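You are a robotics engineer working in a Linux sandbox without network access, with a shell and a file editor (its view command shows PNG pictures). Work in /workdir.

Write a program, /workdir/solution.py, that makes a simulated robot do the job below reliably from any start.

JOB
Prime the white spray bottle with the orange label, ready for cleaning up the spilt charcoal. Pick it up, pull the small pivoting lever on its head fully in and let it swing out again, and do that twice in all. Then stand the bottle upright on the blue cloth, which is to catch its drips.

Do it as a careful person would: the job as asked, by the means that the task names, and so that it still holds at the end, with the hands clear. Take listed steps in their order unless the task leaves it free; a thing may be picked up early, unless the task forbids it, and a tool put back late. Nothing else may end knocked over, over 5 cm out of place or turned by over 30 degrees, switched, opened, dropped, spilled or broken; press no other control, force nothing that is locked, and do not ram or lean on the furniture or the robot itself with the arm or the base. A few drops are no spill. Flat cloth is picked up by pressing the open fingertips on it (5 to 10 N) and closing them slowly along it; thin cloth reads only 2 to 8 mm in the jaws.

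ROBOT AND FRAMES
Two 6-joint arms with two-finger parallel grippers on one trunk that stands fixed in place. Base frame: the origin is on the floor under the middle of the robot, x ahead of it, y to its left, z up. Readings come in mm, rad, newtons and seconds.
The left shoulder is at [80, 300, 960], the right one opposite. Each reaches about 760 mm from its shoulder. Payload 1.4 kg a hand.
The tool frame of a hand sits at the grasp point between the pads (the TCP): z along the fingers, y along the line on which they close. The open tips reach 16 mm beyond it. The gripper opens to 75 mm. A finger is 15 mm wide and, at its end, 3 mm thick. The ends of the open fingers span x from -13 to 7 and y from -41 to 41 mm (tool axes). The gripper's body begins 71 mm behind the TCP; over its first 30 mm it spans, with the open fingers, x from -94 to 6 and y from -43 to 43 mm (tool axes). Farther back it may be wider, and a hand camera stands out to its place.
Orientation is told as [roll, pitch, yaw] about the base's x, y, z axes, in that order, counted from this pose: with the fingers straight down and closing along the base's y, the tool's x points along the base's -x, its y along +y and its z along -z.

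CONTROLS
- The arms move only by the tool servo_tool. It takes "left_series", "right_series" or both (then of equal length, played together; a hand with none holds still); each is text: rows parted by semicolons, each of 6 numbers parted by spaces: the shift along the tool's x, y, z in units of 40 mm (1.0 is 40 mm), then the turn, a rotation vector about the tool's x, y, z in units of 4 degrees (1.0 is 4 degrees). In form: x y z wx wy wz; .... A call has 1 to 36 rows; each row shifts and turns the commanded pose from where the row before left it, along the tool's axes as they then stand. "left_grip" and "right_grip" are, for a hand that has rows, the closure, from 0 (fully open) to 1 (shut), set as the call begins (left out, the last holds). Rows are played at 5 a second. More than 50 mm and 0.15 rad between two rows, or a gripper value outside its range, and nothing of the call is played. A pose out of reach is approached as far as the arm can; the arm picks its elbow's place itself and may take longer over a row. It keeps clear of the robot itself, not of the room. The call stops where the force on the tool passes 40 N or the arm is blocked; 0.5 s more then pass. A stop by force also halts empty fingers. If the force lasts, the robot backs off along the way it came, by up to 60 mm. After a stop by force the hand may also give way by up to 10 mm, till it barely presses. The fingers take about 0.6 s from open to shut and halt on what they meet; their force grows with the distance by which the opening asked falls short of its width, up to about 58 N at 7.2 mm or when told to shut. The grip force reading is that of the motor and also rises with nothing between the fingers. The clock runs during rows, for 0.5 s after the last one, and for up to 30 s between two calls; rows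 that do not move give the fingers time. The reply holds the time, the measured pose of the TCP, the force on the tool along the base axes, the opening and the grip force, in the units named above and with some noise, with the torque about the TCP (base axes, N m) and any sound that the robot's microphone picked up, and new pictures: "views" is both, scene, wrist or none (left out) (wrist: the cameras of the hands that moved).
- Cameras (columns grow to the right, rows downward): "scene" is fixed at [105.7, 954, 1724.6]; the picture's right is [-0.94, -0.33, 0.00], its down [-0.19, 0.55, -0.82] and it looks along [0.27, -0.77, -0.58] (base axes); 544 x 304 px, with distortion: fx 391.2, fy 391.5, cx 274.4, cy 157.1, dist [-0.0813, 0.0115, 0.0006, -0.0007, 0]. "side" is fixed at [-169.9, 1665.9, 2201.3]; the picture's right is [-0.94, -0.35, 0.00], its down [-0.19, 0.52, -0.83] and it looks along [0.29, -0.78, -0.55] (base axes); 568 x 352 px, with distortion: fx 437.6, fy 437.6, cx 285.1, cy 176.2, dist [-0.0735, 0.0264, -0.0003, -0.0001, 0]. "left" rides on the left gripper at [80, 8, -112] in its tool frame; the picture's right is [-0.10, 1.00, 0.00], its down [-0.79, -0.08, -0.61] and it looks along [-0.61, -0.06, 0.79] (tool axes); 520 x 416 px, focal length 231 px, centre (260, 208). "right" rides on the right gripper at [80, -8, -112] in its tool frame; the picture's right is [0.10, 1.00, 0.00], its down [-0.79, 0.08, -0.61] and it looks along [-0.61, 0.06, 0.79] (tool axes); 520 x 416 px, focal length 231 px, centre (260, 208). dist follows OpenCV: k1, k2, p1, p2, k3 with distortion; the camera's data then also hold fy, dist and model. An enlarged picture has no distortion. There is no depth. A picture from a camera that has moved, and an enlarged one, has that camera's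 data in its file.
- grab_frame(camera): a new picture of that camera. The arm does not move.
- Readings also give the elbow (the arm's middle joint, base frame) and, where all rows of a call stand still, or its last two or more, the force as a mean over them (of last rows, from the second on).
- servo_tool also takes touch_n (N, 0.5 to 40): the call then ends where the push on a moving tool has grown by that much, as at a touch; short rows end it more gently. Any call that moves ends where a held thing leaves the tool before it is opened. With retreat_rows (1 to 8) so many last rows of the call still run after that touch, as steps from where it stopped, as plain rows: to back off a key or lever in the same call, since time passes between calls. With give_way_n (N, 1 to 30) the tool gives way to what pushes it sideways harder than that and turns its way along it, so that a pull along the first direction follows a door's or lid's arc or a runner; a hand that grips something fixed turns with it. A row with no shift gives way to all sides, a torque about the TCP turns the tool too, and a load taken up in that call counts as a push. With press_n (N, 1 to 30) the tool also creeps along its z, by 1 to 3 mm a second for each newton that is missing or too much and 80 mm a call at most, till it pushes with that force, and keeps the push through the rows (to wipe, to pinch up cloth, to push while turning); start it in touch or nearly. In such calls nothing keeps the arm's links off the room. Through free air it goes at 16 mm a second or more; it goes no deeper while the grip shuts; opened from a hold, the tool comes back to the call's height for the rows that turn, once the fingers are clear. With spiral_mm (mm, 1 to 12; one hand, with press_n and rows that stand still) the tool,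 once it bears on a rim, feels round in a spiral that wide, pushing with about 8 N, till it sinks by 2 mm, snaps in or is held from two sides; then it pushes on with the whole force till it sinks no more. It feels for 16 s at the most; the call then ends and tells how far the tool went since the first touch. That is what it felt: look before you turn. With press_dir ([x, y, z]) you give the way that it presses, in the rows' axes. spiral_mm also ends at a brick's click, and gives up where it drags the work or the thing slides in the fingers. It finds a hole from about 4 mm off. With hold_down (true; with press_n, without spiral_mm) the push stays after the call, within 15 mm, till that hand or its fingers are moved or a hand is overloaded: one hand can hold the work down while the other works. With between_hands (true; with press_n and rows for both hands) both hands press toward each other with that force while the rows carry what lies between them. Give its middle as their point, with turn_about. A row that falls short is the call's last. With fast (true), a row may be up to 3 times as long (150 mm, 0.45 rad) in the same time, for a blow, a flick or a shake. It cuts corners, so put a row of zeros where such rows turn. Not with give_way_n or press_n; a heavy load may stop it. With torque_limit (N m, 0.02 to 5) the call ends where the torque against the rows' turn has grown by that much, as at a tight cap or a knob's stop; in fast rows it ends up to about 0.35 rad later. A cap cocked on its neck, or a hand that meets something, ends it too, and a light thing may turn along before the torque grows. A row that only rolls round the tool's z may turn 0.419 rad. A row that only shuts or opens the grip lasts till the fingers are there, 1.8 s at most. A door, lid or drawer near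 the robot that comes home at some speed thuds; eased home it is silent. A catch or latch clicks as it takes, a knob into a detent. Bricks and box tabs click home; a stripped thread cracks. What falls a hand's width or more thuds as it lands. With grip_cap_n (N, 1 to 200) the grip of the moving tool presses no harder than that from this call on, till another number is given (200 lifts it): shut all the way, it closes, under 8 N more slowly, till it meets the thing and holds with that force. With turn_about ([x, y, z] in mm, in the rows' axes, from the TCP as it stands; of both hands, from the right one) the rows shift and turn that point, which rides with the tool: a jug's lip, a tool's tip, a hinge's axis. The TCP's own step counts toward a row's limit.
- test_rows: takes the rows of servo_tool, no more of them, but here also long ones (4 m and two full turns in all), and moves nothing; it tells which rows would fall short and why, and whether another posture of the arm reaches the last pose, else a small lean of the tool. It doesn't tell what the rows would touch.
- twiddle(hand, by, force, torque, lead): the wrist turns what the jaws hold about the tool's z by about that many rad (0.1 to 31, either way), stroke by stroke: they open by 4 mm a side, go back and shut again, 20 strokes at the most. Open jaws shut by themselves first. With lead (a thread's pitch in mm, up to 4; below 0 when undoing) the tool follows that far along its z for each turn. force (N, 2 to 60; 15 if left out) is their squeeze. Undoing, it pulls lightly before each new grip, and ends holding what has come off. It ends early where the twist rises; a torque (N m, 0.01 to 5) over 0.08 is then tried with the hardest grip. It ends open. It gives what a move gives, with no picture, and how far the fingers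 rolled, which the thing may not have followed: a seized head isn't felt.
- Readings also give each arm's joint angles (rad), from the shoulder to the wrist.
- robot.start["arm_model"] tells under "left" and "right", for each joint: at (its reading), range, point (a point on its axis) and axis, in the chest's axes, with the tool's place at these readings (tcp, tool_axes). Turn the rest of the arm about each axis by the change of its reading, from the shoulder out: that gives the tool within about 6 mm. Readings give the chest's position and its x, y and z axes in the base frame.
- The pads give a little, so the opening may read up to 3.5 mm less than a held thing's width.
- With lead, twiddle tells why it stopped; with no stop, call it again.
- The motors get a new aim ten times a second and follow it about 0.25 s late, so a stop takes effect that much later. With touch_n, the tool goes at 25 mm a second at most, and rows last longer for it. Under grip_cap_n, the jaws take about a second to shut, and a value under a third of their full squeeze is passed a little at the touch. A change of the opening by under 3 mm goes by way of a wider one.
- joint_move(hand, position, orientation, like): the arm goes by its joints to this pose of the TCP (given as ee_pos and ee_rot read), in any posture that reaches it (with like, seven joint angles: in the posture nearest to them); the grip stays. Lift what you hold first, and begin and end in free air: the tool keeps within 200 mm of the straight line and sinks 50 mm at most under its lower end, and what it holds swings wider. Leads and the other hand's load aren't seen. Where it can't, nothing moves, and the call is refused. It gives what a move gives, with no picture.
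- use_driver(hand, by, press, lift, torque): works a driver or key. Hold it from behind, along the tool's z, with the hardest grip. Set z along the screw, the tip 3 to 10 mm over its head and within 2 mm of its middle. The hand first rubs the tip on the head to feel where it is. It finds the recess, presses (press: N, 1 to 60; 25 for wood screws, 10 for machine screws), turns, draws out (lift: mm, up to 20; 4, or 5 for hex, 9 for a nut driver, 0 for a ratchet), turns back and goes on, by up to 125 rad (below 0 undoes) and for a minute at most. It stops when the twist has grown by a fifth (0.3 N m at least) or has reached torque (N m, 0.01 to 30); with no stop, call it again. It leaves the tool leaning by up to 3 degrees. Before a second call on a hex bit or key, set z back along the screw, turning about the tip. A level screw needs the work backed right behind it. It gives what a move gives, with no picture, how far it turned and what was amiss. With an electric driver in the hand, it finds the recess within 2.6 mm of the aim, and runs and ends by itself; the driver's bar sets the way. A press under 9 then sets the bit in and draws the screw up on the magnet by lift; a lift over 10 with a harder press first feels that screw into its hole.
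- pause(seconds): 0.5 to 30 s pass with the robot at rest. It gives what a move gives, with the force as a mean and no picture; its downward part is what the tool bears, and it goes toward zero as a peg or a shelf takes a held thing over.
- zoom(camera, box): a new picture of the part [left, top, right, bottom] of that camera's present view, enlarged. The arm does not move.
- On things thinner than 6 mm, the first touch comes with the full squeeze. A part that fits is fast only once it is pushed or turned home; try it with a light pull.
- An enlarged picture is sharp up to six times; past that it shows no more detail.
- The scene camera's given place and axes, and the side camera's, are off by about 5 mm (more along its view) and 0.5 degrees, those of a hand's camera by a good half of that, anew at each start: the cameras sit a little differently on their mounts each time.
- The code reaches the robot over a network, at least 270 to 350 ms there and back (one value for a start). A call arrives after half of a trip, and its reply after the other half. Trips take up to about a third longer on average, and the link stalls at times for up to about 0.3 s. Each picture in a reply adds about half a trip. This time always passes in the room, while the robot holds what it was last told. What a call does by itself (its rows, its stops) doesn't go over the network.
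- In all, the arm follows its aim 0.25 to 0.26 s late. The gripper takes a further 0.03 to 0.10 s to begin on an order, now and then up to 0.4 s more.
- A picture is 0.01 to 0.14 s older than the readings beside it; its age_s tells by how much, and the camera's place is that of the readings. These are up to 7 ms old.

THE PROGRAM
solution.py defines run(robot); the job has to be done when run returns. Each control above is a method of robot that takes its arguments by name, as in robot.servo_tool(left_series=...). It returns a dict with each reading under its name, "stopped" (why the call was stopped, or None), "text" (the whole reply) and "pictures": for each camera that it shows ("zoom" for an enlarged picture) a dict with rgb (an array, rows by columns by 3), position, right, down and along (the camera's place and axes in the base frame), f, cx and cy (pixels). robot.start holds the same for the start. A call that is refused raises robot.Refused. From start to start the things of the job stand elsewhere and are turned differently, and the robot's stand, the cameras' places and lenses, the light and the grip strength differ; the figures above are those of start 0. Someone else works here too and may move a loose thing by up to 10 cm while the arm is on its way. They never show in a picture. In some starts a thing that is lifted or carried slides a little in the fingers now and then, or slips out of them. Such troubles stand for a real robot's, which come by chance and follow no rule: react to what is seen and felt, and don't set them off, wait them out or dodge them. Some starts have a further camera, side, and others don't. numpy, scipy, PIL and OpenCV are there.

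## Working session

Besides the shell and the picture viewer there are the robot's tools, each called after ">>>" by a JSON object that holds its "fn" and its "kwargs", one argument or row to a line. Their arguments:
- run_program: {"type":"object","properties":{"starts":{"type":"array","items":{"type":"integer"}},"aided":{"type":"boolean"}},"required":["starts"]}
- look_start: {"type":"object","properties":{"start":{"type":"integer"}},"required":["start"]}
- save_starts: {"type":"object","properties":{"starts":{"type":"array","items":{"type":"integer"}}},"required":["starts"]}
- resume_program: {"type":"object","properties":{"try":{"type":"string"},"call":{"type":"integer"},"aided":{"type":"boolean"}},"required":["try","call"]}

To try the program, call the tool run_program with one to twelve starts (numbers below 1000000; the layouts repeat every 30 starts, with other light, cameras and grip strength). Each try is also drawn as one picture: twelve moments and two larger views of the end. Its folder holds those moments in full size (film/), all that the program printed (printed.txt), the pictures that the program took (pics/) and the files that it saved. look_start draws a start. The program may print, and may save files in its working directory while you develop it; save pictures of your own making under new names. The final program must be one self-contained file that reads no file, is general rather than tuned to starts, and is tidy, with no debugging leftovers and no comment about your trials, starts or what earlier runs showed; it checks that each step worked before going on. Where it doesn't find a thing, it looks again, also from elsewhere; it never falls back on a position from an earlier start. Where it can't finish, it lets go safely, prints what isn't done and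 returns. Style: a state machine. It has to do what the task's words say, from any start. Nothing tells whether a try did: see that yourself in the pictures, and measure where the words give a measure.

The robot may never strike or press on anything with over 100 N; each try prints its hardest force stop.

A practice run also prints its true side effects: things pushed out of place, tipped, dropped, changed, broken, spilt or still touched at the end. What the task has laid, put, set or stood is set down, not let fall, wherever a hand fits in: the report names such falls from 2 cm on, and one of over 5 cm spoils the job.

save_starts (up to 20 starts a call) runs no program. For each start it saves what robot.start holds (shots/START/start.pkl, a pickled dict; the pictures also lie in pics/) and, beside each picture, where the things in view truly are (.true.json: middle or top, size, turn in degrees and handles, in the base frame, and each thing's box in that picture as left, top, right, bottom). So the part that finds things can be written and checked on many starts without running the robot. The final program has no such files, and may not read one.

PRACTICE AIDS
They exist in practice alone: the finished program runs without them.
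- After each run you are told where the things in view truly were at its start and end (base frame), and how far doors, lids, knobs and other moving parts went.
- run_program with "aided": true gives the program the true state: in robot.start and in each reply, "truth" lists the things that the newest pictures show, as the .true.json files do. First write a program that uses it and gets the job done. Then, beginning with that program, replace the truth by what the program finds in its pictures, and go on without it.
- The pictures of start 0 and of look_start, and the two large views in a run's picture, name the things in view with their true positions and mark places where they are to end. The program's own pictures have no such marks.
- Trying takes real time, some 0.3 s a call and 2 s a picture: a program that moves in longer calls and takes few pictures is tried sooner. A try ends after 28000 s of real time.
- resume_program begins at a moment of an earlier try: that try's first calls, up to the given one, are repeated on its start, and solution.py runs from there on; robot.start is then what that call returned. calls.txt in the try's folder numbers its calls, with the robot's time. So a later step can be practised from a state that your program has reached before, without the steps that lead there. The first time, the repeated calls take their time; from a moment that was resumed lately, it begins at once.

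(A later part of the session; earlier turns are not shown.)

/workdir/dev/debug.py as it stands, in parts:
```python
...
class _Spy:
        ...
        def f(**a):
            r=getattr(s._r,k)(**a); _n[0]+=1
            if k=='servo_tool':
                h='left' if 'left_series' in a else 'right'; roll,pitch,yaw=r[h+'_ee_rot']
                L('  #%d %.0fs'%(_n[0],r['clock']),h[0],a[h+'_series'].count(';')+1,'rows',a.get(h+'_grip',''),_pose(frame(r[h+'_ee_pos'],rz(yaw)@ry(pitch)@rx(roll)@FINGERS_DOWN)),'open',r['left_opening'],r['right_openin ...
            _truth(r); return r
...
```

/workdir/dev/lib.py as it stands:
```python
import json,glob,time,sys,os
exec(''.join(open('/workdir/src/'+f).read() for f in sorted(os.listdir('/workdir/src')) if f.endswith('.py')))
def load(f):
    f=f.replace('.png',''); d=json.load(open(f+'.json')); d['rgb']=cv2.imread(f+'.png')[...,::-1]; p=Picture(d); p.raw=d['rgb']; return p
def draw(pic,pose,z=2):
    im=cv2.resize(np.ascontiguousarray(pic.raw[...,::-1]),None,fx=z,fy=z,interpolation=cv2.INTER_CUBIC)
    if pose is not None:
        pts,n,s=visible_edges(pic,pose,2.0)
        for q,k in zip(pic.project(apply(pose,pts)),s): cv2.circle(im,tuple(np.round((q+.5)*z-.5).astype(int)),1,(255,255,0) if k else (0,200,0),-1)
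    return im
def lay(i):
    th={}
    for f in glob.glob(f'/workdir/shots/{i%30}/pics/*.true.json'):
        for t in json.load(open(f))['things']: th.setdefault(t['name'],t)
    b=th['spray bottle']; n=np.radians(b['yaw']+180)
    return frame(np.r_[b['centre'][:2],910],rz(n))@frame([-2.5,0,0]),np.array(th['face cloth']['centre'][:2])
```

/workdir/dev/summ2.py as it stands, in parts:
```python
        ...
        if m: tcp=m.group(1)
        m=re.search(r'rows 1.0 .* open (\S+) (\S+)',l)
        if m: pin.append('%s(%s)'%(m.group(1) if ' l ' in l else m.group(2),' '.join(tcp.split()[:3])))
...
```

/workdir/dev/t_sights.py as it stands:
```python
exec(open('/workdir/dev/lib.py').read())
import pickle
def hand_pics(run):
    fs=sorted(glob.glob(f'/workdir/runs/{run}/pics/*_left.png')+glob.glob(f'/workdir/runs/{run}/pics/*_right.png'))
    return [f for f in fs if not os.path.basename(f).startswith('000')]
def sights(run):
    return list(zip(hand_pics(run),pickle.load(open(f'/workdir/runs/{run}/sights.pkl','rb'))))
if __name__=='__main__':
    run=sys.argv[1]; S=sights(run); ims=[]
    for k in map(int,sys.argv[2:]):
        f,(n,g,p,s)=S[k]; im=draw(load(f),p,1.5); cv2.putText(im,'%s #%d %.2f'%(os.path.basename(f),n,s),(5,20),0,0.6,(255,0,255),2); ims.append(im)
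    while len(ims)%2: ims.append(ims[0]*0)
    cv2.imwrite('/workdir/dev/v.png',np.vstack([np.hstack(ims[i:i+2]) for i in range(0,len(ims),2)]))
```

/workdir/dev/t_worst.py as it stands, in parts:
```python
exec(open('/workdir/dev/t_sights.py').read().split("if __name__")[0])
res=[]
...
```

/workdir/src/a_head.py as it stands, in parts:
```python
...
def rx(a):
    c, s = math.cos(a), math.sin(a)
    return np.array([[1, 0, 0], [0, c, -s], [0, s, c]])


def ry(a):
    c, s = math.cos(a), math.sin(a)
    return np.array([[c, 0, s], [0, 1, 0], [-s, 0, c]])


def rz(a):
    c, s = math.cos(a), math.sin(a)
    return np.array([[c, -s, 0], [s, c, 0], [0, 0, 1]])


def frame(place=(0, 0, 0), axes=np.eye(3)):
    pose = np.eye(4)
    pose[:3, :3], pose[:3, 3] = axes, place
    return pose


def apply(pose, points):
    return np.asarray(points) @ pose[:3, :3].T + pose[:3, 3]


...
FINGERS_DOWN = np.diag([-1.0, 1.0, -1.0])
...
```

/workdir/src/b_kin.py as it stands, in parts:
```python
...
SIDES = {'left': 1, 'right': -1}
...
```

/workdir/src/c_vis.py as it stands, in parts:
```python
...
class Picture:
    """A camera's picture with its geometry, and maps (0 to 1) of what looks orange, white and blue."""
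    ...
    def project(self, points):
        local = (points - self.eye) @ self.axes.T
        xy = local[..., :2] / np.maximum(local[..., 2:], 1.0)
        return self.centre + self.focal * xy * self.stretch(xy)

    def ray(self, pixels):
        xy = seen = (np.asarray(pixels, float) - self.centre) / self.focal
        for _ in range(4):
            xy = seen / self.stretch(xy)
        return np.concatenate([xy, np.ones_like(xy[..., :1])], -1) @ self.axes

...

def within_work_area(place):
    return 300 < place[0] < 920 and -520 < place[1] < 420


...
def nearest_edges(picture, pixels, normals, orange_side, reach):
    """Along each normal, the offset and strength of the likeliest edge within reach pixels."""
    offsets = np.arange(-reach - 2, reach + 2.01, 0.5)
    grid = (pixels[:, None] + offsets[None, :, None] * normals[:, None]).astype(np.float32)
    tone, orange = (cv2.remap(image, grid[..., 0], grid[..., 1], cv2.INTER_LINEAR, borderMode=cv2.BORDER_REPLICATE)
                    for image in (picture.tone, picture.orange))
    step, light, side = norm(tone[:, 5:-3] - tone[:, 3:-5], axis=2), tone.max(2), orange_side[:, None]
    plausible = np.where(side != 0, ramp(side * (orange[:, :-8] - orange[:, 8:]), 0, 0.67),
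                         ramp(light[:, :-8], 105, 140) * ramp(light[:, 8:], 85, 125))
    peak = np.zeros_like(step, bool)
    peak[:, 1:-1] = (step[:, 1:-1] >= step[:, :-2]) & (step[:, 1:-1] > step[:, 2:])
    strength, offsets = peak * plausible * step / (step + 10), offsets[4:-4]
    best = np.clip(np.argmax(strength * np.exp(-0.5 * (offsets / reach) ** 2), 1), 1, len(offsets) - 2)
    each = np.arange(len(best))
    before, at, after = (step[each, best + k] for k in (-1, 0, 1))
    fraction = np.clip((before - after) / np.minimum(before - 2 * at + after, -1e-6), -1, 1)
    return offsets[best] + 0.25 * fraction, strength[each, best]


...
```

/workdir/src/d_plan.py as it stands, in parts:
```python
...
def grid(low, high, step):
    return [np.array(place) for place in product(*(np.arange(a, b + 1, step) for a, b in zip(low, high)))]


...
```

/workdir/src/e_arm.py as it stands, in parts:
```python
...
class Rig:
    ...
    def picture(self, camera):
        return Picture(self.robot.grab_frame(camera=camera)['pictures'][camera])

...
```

```bash
cd /workdir; cat > /tmp/a.py <<'E'
exec(open('/workdir/dev/t_sights.py').read().split("if __name__")[0])
ims=[]
for run in ['016_start80','016_start64','016_start62','016_start82','016_start73','016_start79']:
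    L=open(f'runs/{run}/log.txt').read().split('\n')
    ns=[int(l.split()[0][1:]) for l in L if 'rows 1.0' in l and min(float(l.split('open ')[1].split()[0]),float(l.split('open ')[1].split()[1]))<30 and max(float(l.split('open ')[1].split()[0]),float(l.split('open ')[1].split()[1]))<60]
    f,(n,g,p,s)=[x for x in sights(run) if x[1][0]==ns[0]-1][0]
    pic=load(f); pic.raw=(np.clip(pic.raw/255*1.5,0,1)**0.6*255).astype(np.uint8)
    im=draw(pic,p,3)[330:780,480:1080].copy(); cv2.putText(im,'%s %s'%(run,os.path.basename(f)),(5,440),0,0.6,(255,0,255),2)
    d=json.load(open(f.replace('.png','.json'))); print(run,d['f'],d['cx'],d['cy'],d.get('dist'))
    ims.append(im)
cv2.imwrite('/workdir/dev/v.png',np.vstack([np.hstack(ims[i:i+3]) for i in range(0,len(ims),3)]))
E
python3 /tmp/a.py
```

```text
016_start80 230.6 260.0 208.0 None
016_start64 230.6 260.0 208.0 None
016_start62 230.6 260.0 208.0 None
016_start82 230.6 260.0 208.0 None
016_start73 230.6 260.0 208.0 None
016_start79 230.6 260.0 208.0 None
```

View /workdir/dev/v.png

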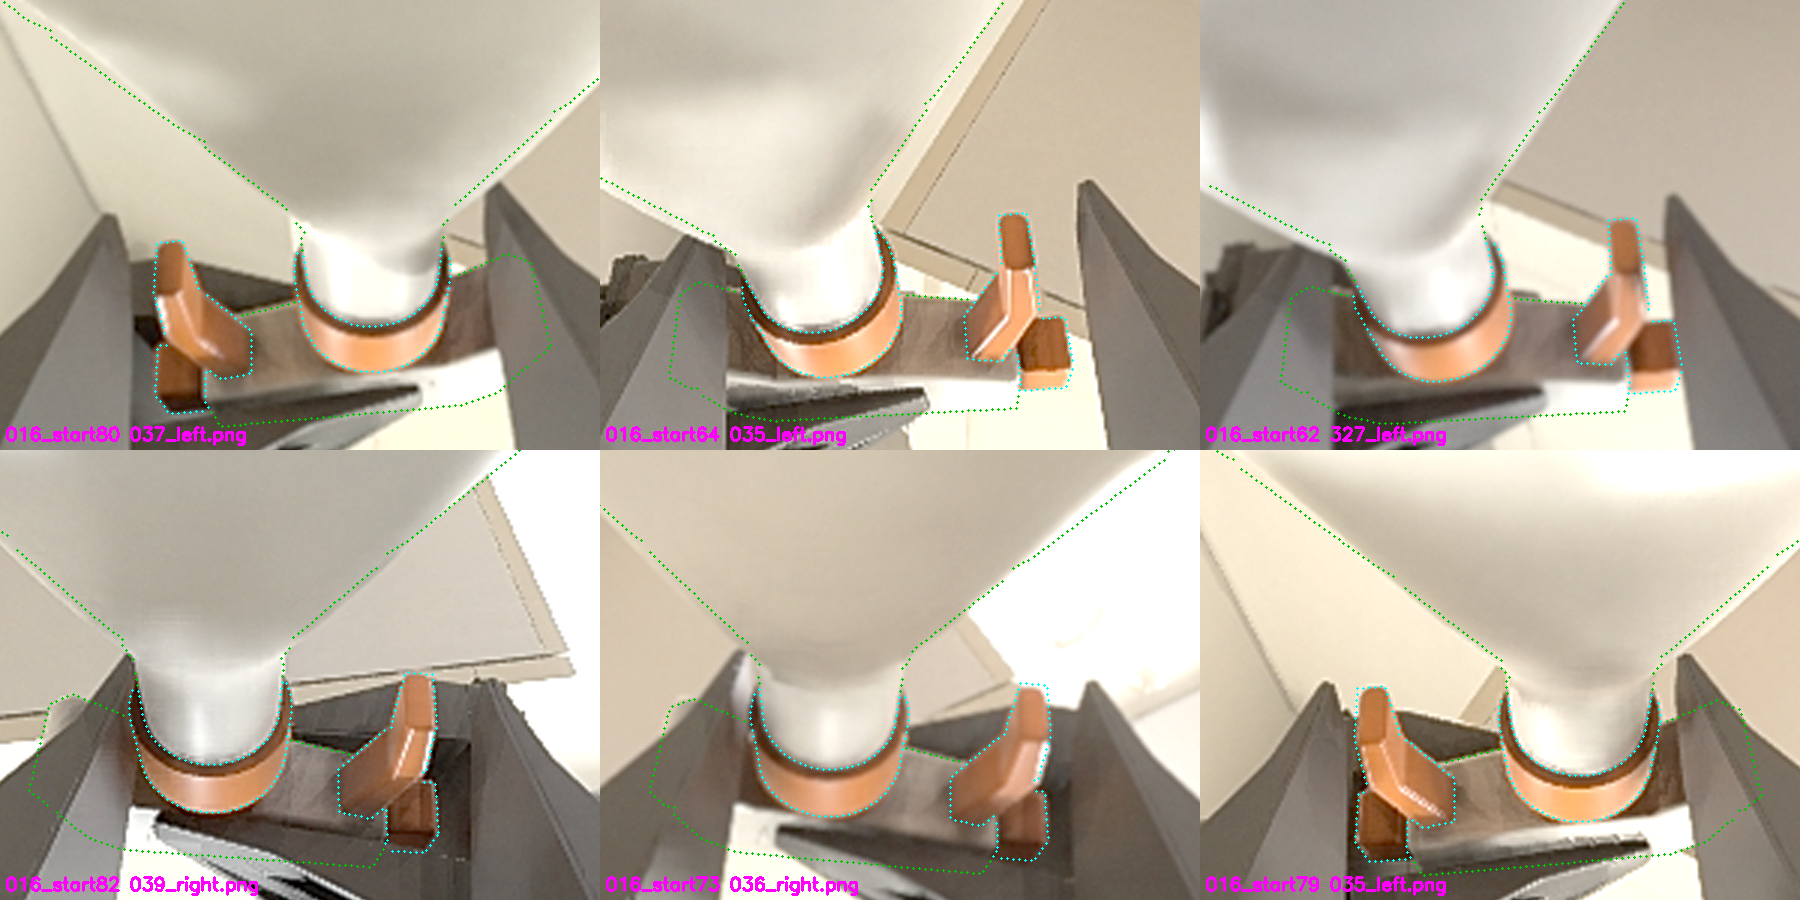

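```bash
cd /workdir; cat > /tmp/a.py <<'E'
exec(open('/workdir/dev/t_sights.py').read().split("if __name__")[0])
ims=[]
for i in (1,2,3,4,5,6):
  for c in ('left','right'):
    p=load(f'shots/{i}/pics/000_{c}'); ims.append(cv2.resize(p.raw[120:330,50:470,::-1],None,fx=1,fy=1))
a=np.vstack([np.hstack(ims[i:i+4]) for i in range(0,12,4)])
f,(n,g,p,s)=sights('016_start69')[0]; pic=load(f); print(f)
im=(np.clip(pic.raw[150:330,50:470,::-1]/255*1.5,0,1)**0.6*255).astype(np.uint8); im=cv2.resize(im,None,fx=4,fy=4,interpolation=cv2.INTER_CUBIC)
for x in range(60,470,20): cv2.putText(im,str(x),(int((x-50+.5)*4)-12,12),0,0.4,(255,0,0),1); 
for y in range(160,330,20): cv2.putText(im,str(y),(0,int((y-150+.5)*4)+4),0,0.4,(255,0,0),1)
for x in range(60,470,20):
  for y in range(160,330,20): cv2.circle(im,(int((x-50+.5)*4),int((y-150+.5)*4)),1,(0,0,255),-1)
cv2.imwrite('/workdir/dev/v.png',np.vstack([a,im]))
E
python3 /tmp/a.py
```

```text
/workdir/runs/016_start69/pics/011_right.png
```

View /workdir/dev/v.png

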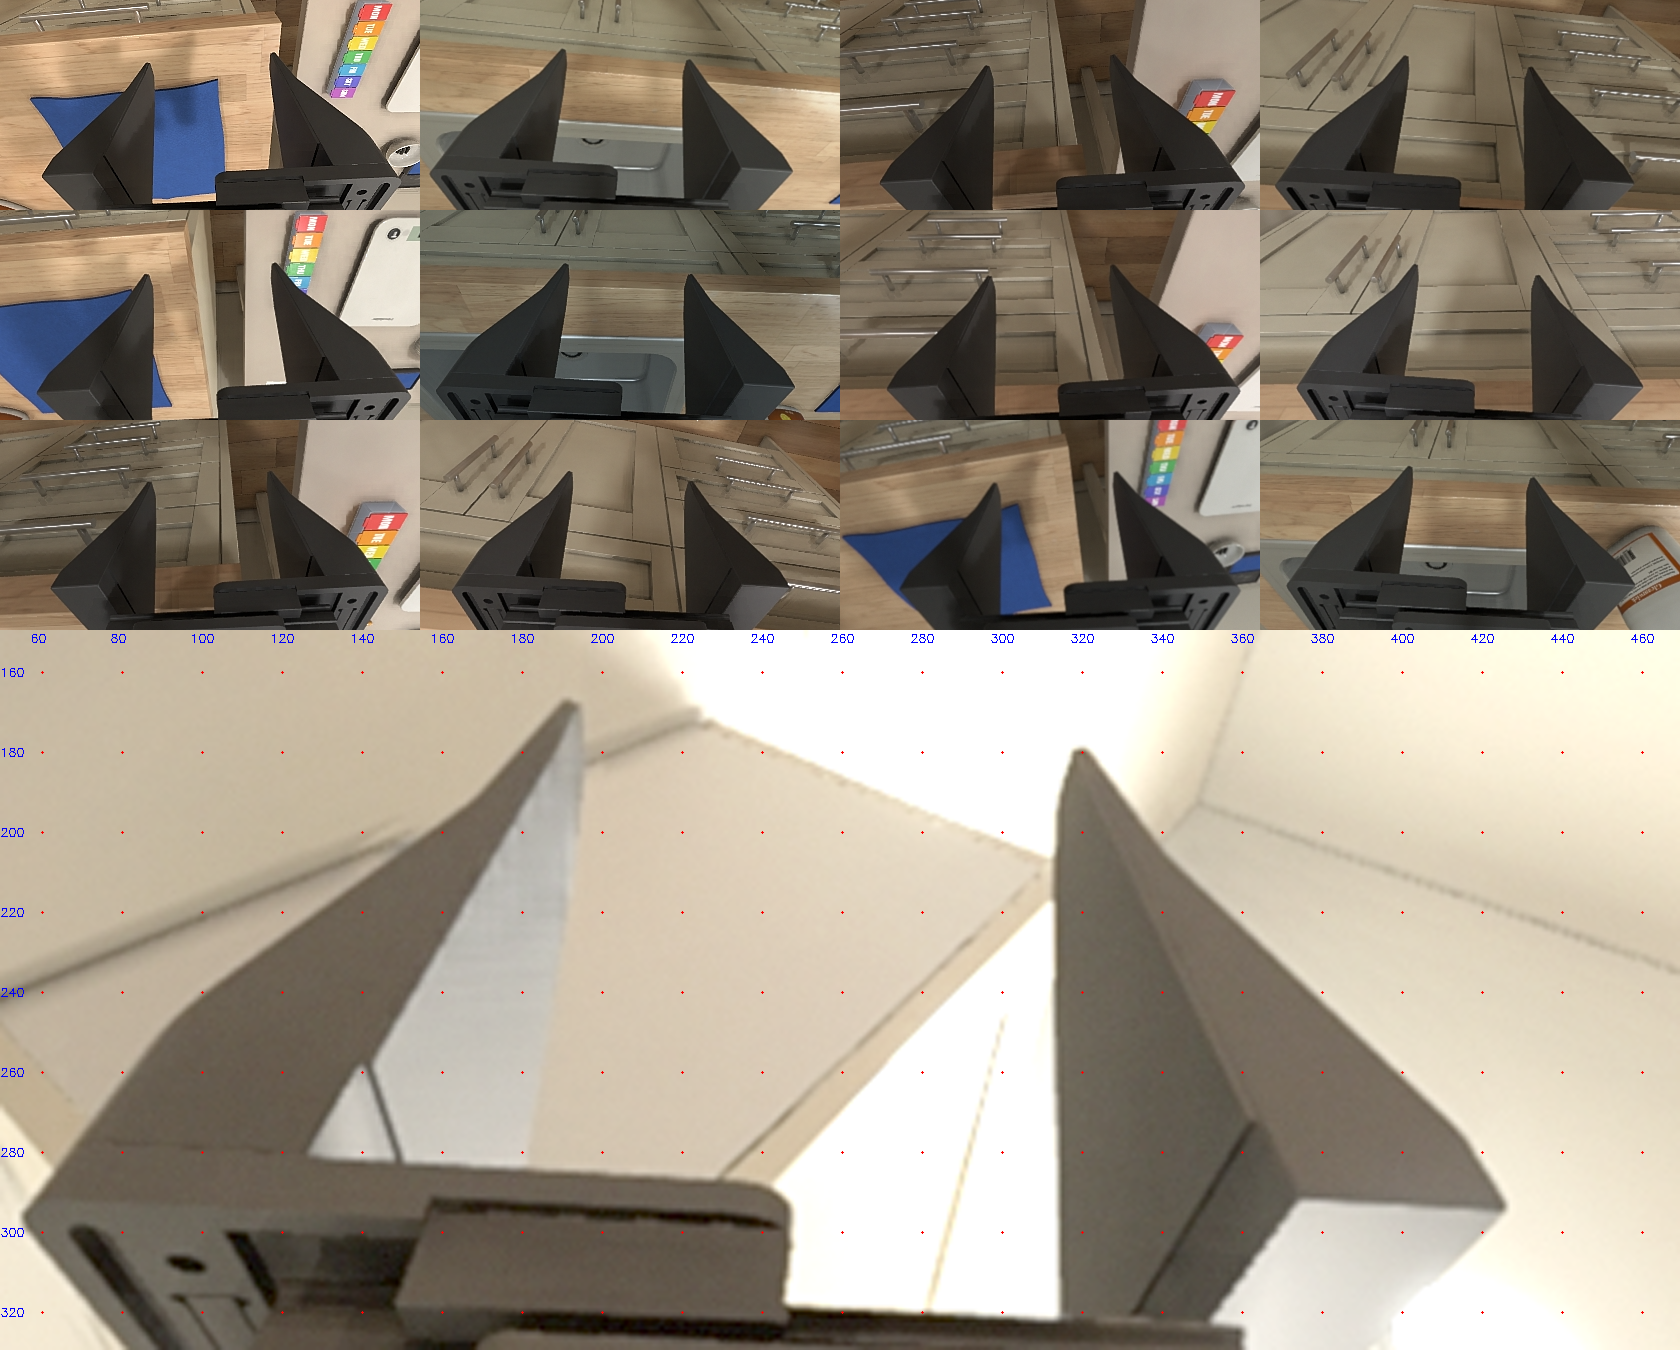

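```bash
cd /workdir; cat > dev/fing.py <<'E'
exec(open('/workdir/dev/t_sights.py').read().split("if __name__")[0])
import pickle
from scipy.optimize import least_squares
def toolpose(r,h):
    roll,pitch,yaw=r[h+'_ee_rot']; return frame(r[h+'_ee_pos'],rz(yaw)@ry(pitch)@rx(roll)@FINGERS_DOWN)
P=[]
for i in range(40):
    r=pickle.load(open(f'shots/{i}/start.pkl','rb'))
    for h in ('left','right'):
        p=Picture(r['pictures'][h]); T=toolpose(r,h); p.raw=r['pictures'][h]['rgb']
        p.eye=apply(inv(T),p.eye); p.axes=p.axes@T[:3,:3]; P.append((i,h,p,r[h+'_opening']))
for h in ('left','right'):
    E=np.array([p.eye for i,k,p,o in P if k==h]); A=np.array([p.axes for i,k,p,o in P if k==h]); print(h,E.mean(0),E.std(0),np.round(A.mean(0),3).tolist(),A.std(0).max(), np.std([p.focal[0] for i,k,p,o in P]),np.std([o for i,k,p,o in P]))
pr=[p for i,k,p,o in P if k=='right'][0]
def back(px,axis,v):
    d=pr.ray(px); return pr.eye+d*(v-pr.eye[axis])/d[axis]
if __name__=='__main__':
  for px in [(191,167),(168,192),(96,246),(56,296),(322,180),(340,204),(414,275),(426,294)]: print('outer',px,np.round(back(px,0,7),1))
  for px in [(194.5,170),(195,190),(181,282)]: print('inner',px,np.round(back(px,1,-37.5),1))
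  for px in [(319,179),(316,186),(313.5,200),(314.5,320)]: print('inner',px,np.round(back(px,1,37.5),1))
E
python3 dev/fing.py
```

```text
left [  80.20079359    7.81141449 -111.48323192] [0.68518454 0.73763354 0.20107301] [[-0.097, 0.995, 0.0], [-0.787, -0.077, -0.612], [-0.609, -0.06, 0.791]] 0.001088218142570386 2.842170943040401e-14 0.13451301052314454
right [  80.15210443   -7.93581794 -112.43079886] [0.63303336 0.45222559 0.34485749] [[0.098, 0.995, 0.0], [-0.787, 0.077, -0.612], [-0.609, 0.06, 0.791]] 0.0010187401743076325 2.842170943040401e-14 0.13451301052314454
outer (191, 167) [  7.  -44.1  19.8]
outer (168, 192) [  7.  -49.4  -9.5]
outer (96, 246) [  7.  -64.9 -49.8]
outer (56, 296) [  7.  -65.6 -71.3]
outer (322, 180) [ 7.  40.7 17.5]
outer (340, 204) [ 7.  45.6 -7.9]
outer (414, 275) [  7.   63.7 -54.3]
outer (426, 294) [  7.   63.8 -62.9]
inner (194.5, 170) [ 14.9 -37.5   2.6]
inner (195, 190) [  3.2 -37.5  -0. ]
inner (181, 282) [-25.7 -37.5 -42.1]
inner (319, 179) [ 9.3 37.5 14.4]
inner (316, 186) [ 2.9 37.5 16.1]
inner (313.5, 200) [-6.3 37.5 13.1]
inner (314.5, 320) [-49.6  37.5 -46.3]
```

```bash
cd /workdir; cat > dev/fing2.py <<'E'
exec(open('/workdir/dev/fing.py').read().split("if __name__")[0])
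def model(v):
    # outer polyline (y,z) at x=7, inner polyline (x,z) at y=37.5
    o=np.c_[np.full(3,7.0),v[:6].reshape(3,2)]; w=v[6:].reshape(3,2); w=np.c_[w[:,0],np.full(3,37.5),w[:,1]]
    return np.vstack([o[::-1],w])
def samples(V):
    A=[];B=[];S=[]
    for s in (1,-1):
        for a,b,n in ((0,1,12),(1,2,12),(2,3,1),(3,4,5),(4,5,14)):
            for t in (np.arange(n)+.5)/n: A.append((V[a]+t*(V[b]-V[a]))*[1,s,1]); B.append((V[b]-V[a])*[1,s,1]); S.append(s)
    return np.array(A),np.array(B),np.array(S)
def normals(p,V):
    A,B,S=samples(V); px=p.project(A); d=p.project(A+0.01*B)-px; d/=norm(d,axis=1)[:,None]
    return A,np.c_[-d[:,1],d[:,0]]*S[:,None]
def look(img,px):
    px=px.astype(np.float32); return cv2.remap(img,px[...,0],px[...,1],cv2.INTER_LINEAR,borderMode=cv2.BORDER_REPLICATE)
def coarse(p,V):
    A,n=normals(p,V); g=p.tone.max(2)
    best=np.zeros(3)
    for step,w in ((1.0,2.0),(0.25,1.0)):
        G=best+np.array(list(product(range(-8,9),repeat=3)))*[1,1,2]*step@p.axes
        px=p.project(A-G[:,None]); sc=np.tanh((look(g,px+w*n)-look(g,px-w*n))/40).mean(1); best=G[sc.argmax()]
    return best,sc.max()
v=np.array([41.5,17,47,-9,64,-52, 5,16,-6,13,-35,-33.])
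for it in range(4):
    V=model(v); sh=[coarse(p,V) for i,h,p,o in P]; s=np.array([x[0] for x in sh])
    print(it,'score',np.round(np.percentile([x[1] for x in sh],[0,10,50]),2),'mean',np.round(s.mean(0),2),'std cam axes',np.round((s@pr.axes.T).std(0),2),np.round(v,1).tolist())
    obs=[]
    for (i,h,p,o),t in zip(P,s):
        A,n=normals(p,V); px=p.project(A-t); off=np.arange(-3,3.01,.25); g=look(p.tone.max(2),px[:,None]+off[None,:,None]*n[:,None]); d=g[:,4:]-g[:,:-4]; k=d.argmax(1)
        obs.append((px+off[2:-2][k][:,None]*n,n,np.clip(d.max(1)/15,0,1)))
    def res(x):
        A=samples(model(x[:12]))[0]; T=x[12:].reshape(-1,3)
        return np.concatenate([((p.project(A-t)-g)*n).sum(1)*w for (i,h,p,o),t,(g,n,w) in zip(P,T,obs)]+[T.mean(0)*100,(x[:12]-v)*1.0])
    x=least_squares(res,np.r_[v,s.ravel()],loss='soft_l1',f_scale=0.5,max_nfev=6).x; v=x[:12]; print('  rms',np.median(np.abs(res(x))))
print(np.round(model(v),1).tolist())
T=x[12:].reshape(-1,3); print(np.round(T@pr.axes.T,1)[:16].tolist()); print('coarse-vs-ls',np.round(((T-s)@pr.axes.T).std(0),2))
ims=[]
for k in np.argsort([x[1] for x in sh])[:4]:
    p=P[k][2]; im=cv2.resize((np.clip(p.raw[...,::-1]/255*1.5,0,1)**0.6*255).astype(np.uint8),None,fx=2,fy=2)
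    for q in p.project(samples(model(v))[0]-T[k]): cv2.circle(im,tuple(np.round((q+.5)*2-.5).astype(int)),1,(0,255,0),-1)
    ims.append(im[300:660,140:900])
cv2.imwrite('dev/v.png',np.vstack([np.hstack(ims[:2]),np.hstack(ims[2:])]))
E
time python3 dev/fing2.py
```

```text
Traceback (most recent call last):
  File "/workdir/dev/fing2.py", line 1, in <module>
    exec(open('/workdir/dev/fing.py').read().split("if __name__")[0])
    ~~~~^^^^^^^^^^^^^^^^^^^^^^^^^^^^^^^^^^^^^^^^^^^^^^^^^^^^^^^^^^^^^
  File "<string>", line 1
    exec(open('/workdir/dev/t_sights.py').read().split("
                                                       ^
SyntaxError: unterminated string literal (detected at line 1)

real	0m0.029s
user	0m0.025s
sys	0m0.004s
```

View /workdir/dev/v.png

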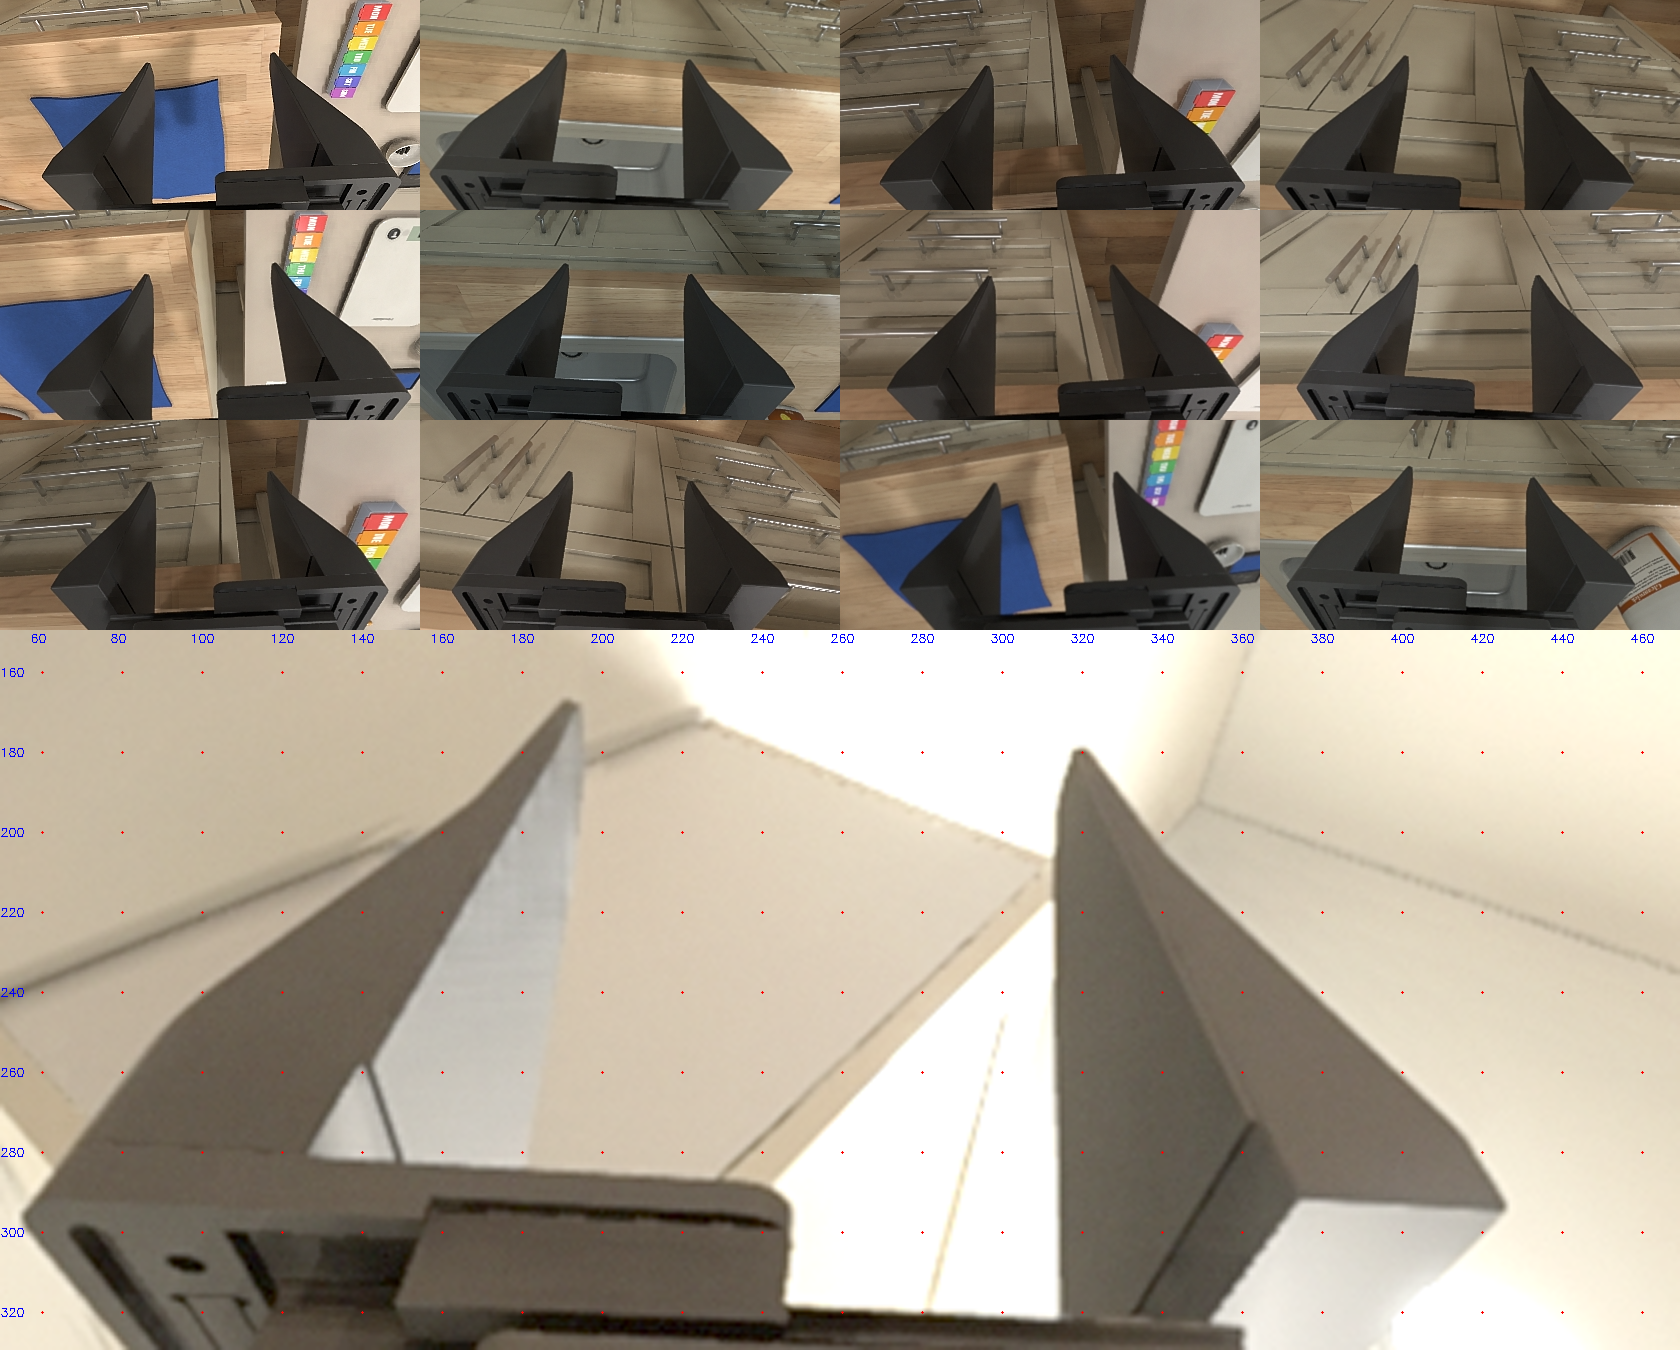

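```bash
cd /workdir; sed -i "1s/.*/exec(open('\/workdir\/dev\/fing.py').read().split('\\\\nif __name__')[0])/" dev/fing2.py; head -1 dev/fing2.py; time python3 dev/fing2.py
```

```text
exec(open('/workdir/dev/fing.py').read().split('\nif __name__')[0])
left [  80.20079359    7.81141449 -111.48323192] [0.68518454 0.73763354 0.20107301] [[-0.097, 0.995, 0.0], [-0.787, -0.077, -0.612], [-0.609, -0.06, 0.791]] 0.001088218142570386 2.842170943040401e-14 0.13451301052314454
right [  80.15210443   -7.93581794 -112.43079886] [0.63303336 0.45222559 0.34485749] [[0.098, 0.995, 0.0], [-0.787, 0.077, -0.612], [-0.609, 0.06, 0.791]] 0.0010187401743076325 2.842170943040401e-14 0.13451301052314454
0 score [0.69 0.75 0.85] mean [ 3.34 -0.12  0.34] std cam axes [2.02 2.11 3.13] [41.5, 17.0, 47.0, -9.0, 64.0, -52.0, 5.0, 16.0, -6.0, 13.0, -35.0, -33.0]
  rms 0.2955862317298308
1 score [0.71 0.77 0.87] mean [ 2.85 -0.13 -0.13] std cam axes [2.02 2.11 3.12] [41.2, 17.4, 45.9, -9.0, 63.8, -52.0, 5.7, 15.4, -5.6, 12.1, -36.1, -32.2]
  rms 0.25635404249216415
2 score [0.71 0.78 0.88] mean [ 2.22 -0.11 -0.32] std cam axes [2.   2.1  3.13] [40.8, 16.7, 45.6, -10.2, 63.0, -52.2, 5.4, 14.7, -5.8, 12.5, -36.4, -32.0]
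  rms 0.20444807103464074
3 score [0.72 0.79 0.88] mean [-0.5  -0.12  2.2 ] std cam axes [2.01 2.04 3.06] [38.9, 16.1, 44.0, -12.2, 60.8, -52.5, 5.8, 16.7, -8.2, 14.5, -38.8, -30.3]
  rms 0.21457568246536546
[[7.0, 60.7, -52.3], [7.0, 44.6, -13.6], [7.0, 39.3, 15.3], [5.1, 37.5, 13.9], [-7.2, 37.5, 12.4], [-37.2, 37.5, -31.3]]
[[-0.6, -1.4, -1.4], [0.2, -0.4, -2.8], [0.9, 0.6, 1.2], [2.8, 1.9, 2.8], [-0.5, -0.4, 2.6], [1.5, -1.7, 2.1], [-1.4, -1.1, 3.5], [1.0, -1.1, 1.2], [-1.0, -1.5, -0.8], [-4.1, -1.2, -1.4], [-0.1, 2.1, -4.5], [-0.5, 1.4, -3.4], [-4.6, 0.8, -2.6], [-0.9, 7.0, 0.4], [0.5, 0.1, 0.2], [3.7, 2.1, -0.8]]
coarse-vs-ls [0.1  0.17 0.35]
real	0m46.458s
user	0m47.523s
sys	0m4.209s
```

```bash
cd /workdir; python3 - <<'E'
def sub(f,a,b):
    s=open(f).read(); assert s.count(a)==1,(f,a,s.count(a)); open(f,'w').write(s.replace(a,b))
sub('src/c_vis.py','''def within_work_area(''','''def sample(image, pixels):
    pixels = pixels.astype(np.float32)
    return cv2.remap(image, pixels[..., 0], pixels[..., 1], cv2.INTER_LINEAR, borderMode=cv2.BORDER_REPLICATE)


# The outline that an open finger shows its hand's camera (tool axes), and the points to test on each stretch of it.
FINGER_OUTLINE = np.array([[4.8, 63.0, -51.9], [4.8, 45.6, -9.9], [4.8, 40.8, 17.0],
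                           [3.2, 37.5, 15.0], [-8.0, 37.5, 12.8], [-38.6, 37.5, -31.7]])
FINGER_TESTS = (12, 12, 1, 5, 14)


def camera_offset(picture, tool):
    """How far a hand's camera sits from its given place (tool axes), judged by where it shows the dark open fingers."""
    points, normals = [], []
    for side in (1, -1):
        corners = apply(tool, FINGER_OUTLINE * [1, side, 1])
        for a, b, count in zip(corners, corners[1:], FINGER_TESTS):
            right, down = picture.project(b) - picture.project(a)
            points += [a + (k + 0.5) / count * (b - a) for k in range(count)]
            normals += [side * np.array([-down, right]) / math.hypot(right, down)] * count
    light, best = picture.tone.max(2), np.zeros(3)
    for step, width in ((1.0, 2.0), (0.25, 1.0)):
        shifts = best + step * np.array(list(product(range(-8, 9), repeat=3))) * [1, 1, 2] @ picture.axes
        pixels, out = picture.project(np.array(points) - shifts[:, None]), width * np.array(normals)
        scores = np.tanh((sample(light, pixels + out) - sample(light, pixels - out)) / 40).mean(1)
        best = shifts[scores.argmax()]
    return best @ tool[:3, :3] if scores.max() > 0.4 else np.zeros(3)


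def within_work_area(''')
sub('src/c_vis.py','''    grid = (pixels[:, None] + offsets[None, :, None] * normals[:, None]).astype(np.float32)
    tone, orange = (cv2.remap(image, grid[..., 0], grid[..., 1], cv2.INTER_LINEAR, borderMode=cv2.BORDER_REPLICATE)
                    for image in (picture.tone, picture.orange))
''','''    across = pixels[:, None] + offsets[None, :, None] * normals[:, None]
    tone, orange = sample(picture.tone, across), sample(picture.orange, across)
''')
E
cat > /tmp/a.py <<'E'
exec(open('/workdir/dev/t_sights.py').read().split("if __name__")[0])
np.set_printoptions(precision=1,suppress=True,linewidth=200)
def tool(p,h):
    s=SIDES[h]; A=np.array([[-0.0975*s,0.995,0],[-0.787,-0.077*s,-0.612],[-0.609,-0.06*s,0.791]]); u,_,v=np.linalg.svd(A); A=u@v
    R=p.axes.T@A; return frame(p.eye-R@[80,8*s,-112],R)
for d in sorted(glob.glob('runs/01[56]*')):
    run=d[5:]; o=[]
    for h in ('left','right'):
        fs=[f'{d}/pics/000_{h}']+[f for f in hand_pics(run) if h in f][:2]
        o.append(h[0]+' '+' '.join(str(camera_offset(load(f),tool(load(f),h))) for f in fs))
    print(run[4:],*o)
E
time python3 /tmp/a.py
```

```text
start61 l [ 1.9 -0.3 -3.6] [ 1.9 -0.6 -2.4] [ 1.9 -0.6 -3.6] r [-5.2 -0.5  1.7] [-5.2 -0.5  1.7] [-5.1 -0.5  1.2]
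start62 l [ 2.2  2.  -1.9] r [-1.6 -0.6  0.7] [-1.4 -0.6  0.9] [-1.3 -0.6  0.3]
start63 l [-2.  -0.7  4.7] [-9.1  2.1 17.2] [-2.2 -0.7  5.8] r [-1.2  0.4  2.8] [-0.8  0.3  1.9] [-1.1  0.1  2.3]
start66 l [-3.9 -2.1  1.2] [-3.9 -2.1  1.2] [-3.7 -2.1  1.4] r [ 2.6  0.7 -3.7] [ 1.8  0.8 -0.6] [ 2.8  1.  -3. ]
start68 l [-0.8 -0.3 -0.6] [-0.5 -0.3 -1. ] [-4.5  1.1  6.1] r [ 0.6  1.4 -0.2] [0.7 1.4 0.5] [0.7 1.4 0.5]
start72 l [-2.8 -0.  -0.9] [-2.7 -0.3 -0.2] [-2.6 -0.  -0.7] r [ 0.9  0.4 -5.6] [ 1.5  0.6 -5.9] [ 1.7  0.6 -7. ]
start81 l [ 1.  -0.2 -2.4] [ 1.4 -0.4 -3.4] [-2.3  1.   4. ] r [3.6 2.2 1.4] [3.9 2.1 1. ] [3.9 2.1 1. ]
start83 l [ 4.8 -1.5 -4. ] [ 4.9 -1.5 -3.3] [ 5.  -1.5 -3.8] r [ 0.3 -0.5  0.3] [-0.  -0.8  2. ] [ 1.2 -0.4 -0.3]
start62 l [ 2.2  2.  -1.9] [1.7 2.2 0.8] [ 2.2  2.  -1.9] r [-1.6 -0.6  0.7] [-1.6 -0.6  0.7] [-1.6 -0.6  0.7]
start64 l [-3.6  0.4  2.9] [-3.6  0.4  2.9] [-3.7  0.4  3.5] r [ 3.5  2.9 -0.1] [ 3.5  2.9 -0.1] [ 3.5  2.9 -0.1]
start67 l [-1.3 -0.6  0.9] [-1.2 -0.6  0.3] [-1.7 -0.4  3.1] r [-0.6  0.8  2. ] [-0.4  0.8  2.2] [-0.4  0.8  2.2]
start69 l [-4.  -1.6  2.5] [-4.5 -1.4  4.7] [  6.4  -6.1 -14.5] r [-4.7  2.7  3.1] [-4.3  2.7  2.2] [-4.2  2.4  1.6]
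start73 l [-2.7 -0.   2.3] [-2.5  0.   2.5] [-2.5  0.   2.5] r [ 4.6 -4.  -4.4] [ 5.  -4.  -4.1] [ 4.6 -4.  -1.9]
start76 l [ 0.7 -0.9  3. ] [ 0.8 -0.9  2.4] [ 0.8 -0.9  2.4] r [-1.2  1.6  3.4] [-1.1  1.6  4.1] [-0.7  1.8  3.1]
start79 l [ 4.6 -0.6 -2.2] [ 4.9 -0.8 -2.6] [ 5.  -0.8 -3.1] r [ 4.7 -1.  -1.3] [ 4.6 -1.  -0.8] [ 4.6 -1.  -0.8]
start80 l [-4.1 -0.7  3.7] [-4.2 -0.7  4.3] [-3.3 -1.1  2.4] r [-1.   3.4  5.3] [-1.   3.4  5.3] [-1.   3.4  5.3]
start82 l [-2.9  2.   2.3] [-2.7  2.   2.5] [-2.7  2.   2.5] r [ 4.2 -3.2 -4.1] [ 4.1 -3.2 -1.6] [ 4.4 -3.2 -4. ]
start87 l [-0.2  1.   1.8] [-0.   1.   3.2] [-0.3  1.   2.3] r [-4.3 -1.6  3.7] [-4.5 -1.6  4.8] [-4.1 -1.9  3.3]
real	0m13.862s
user	0m12.716s
sys	0m1.777s
```

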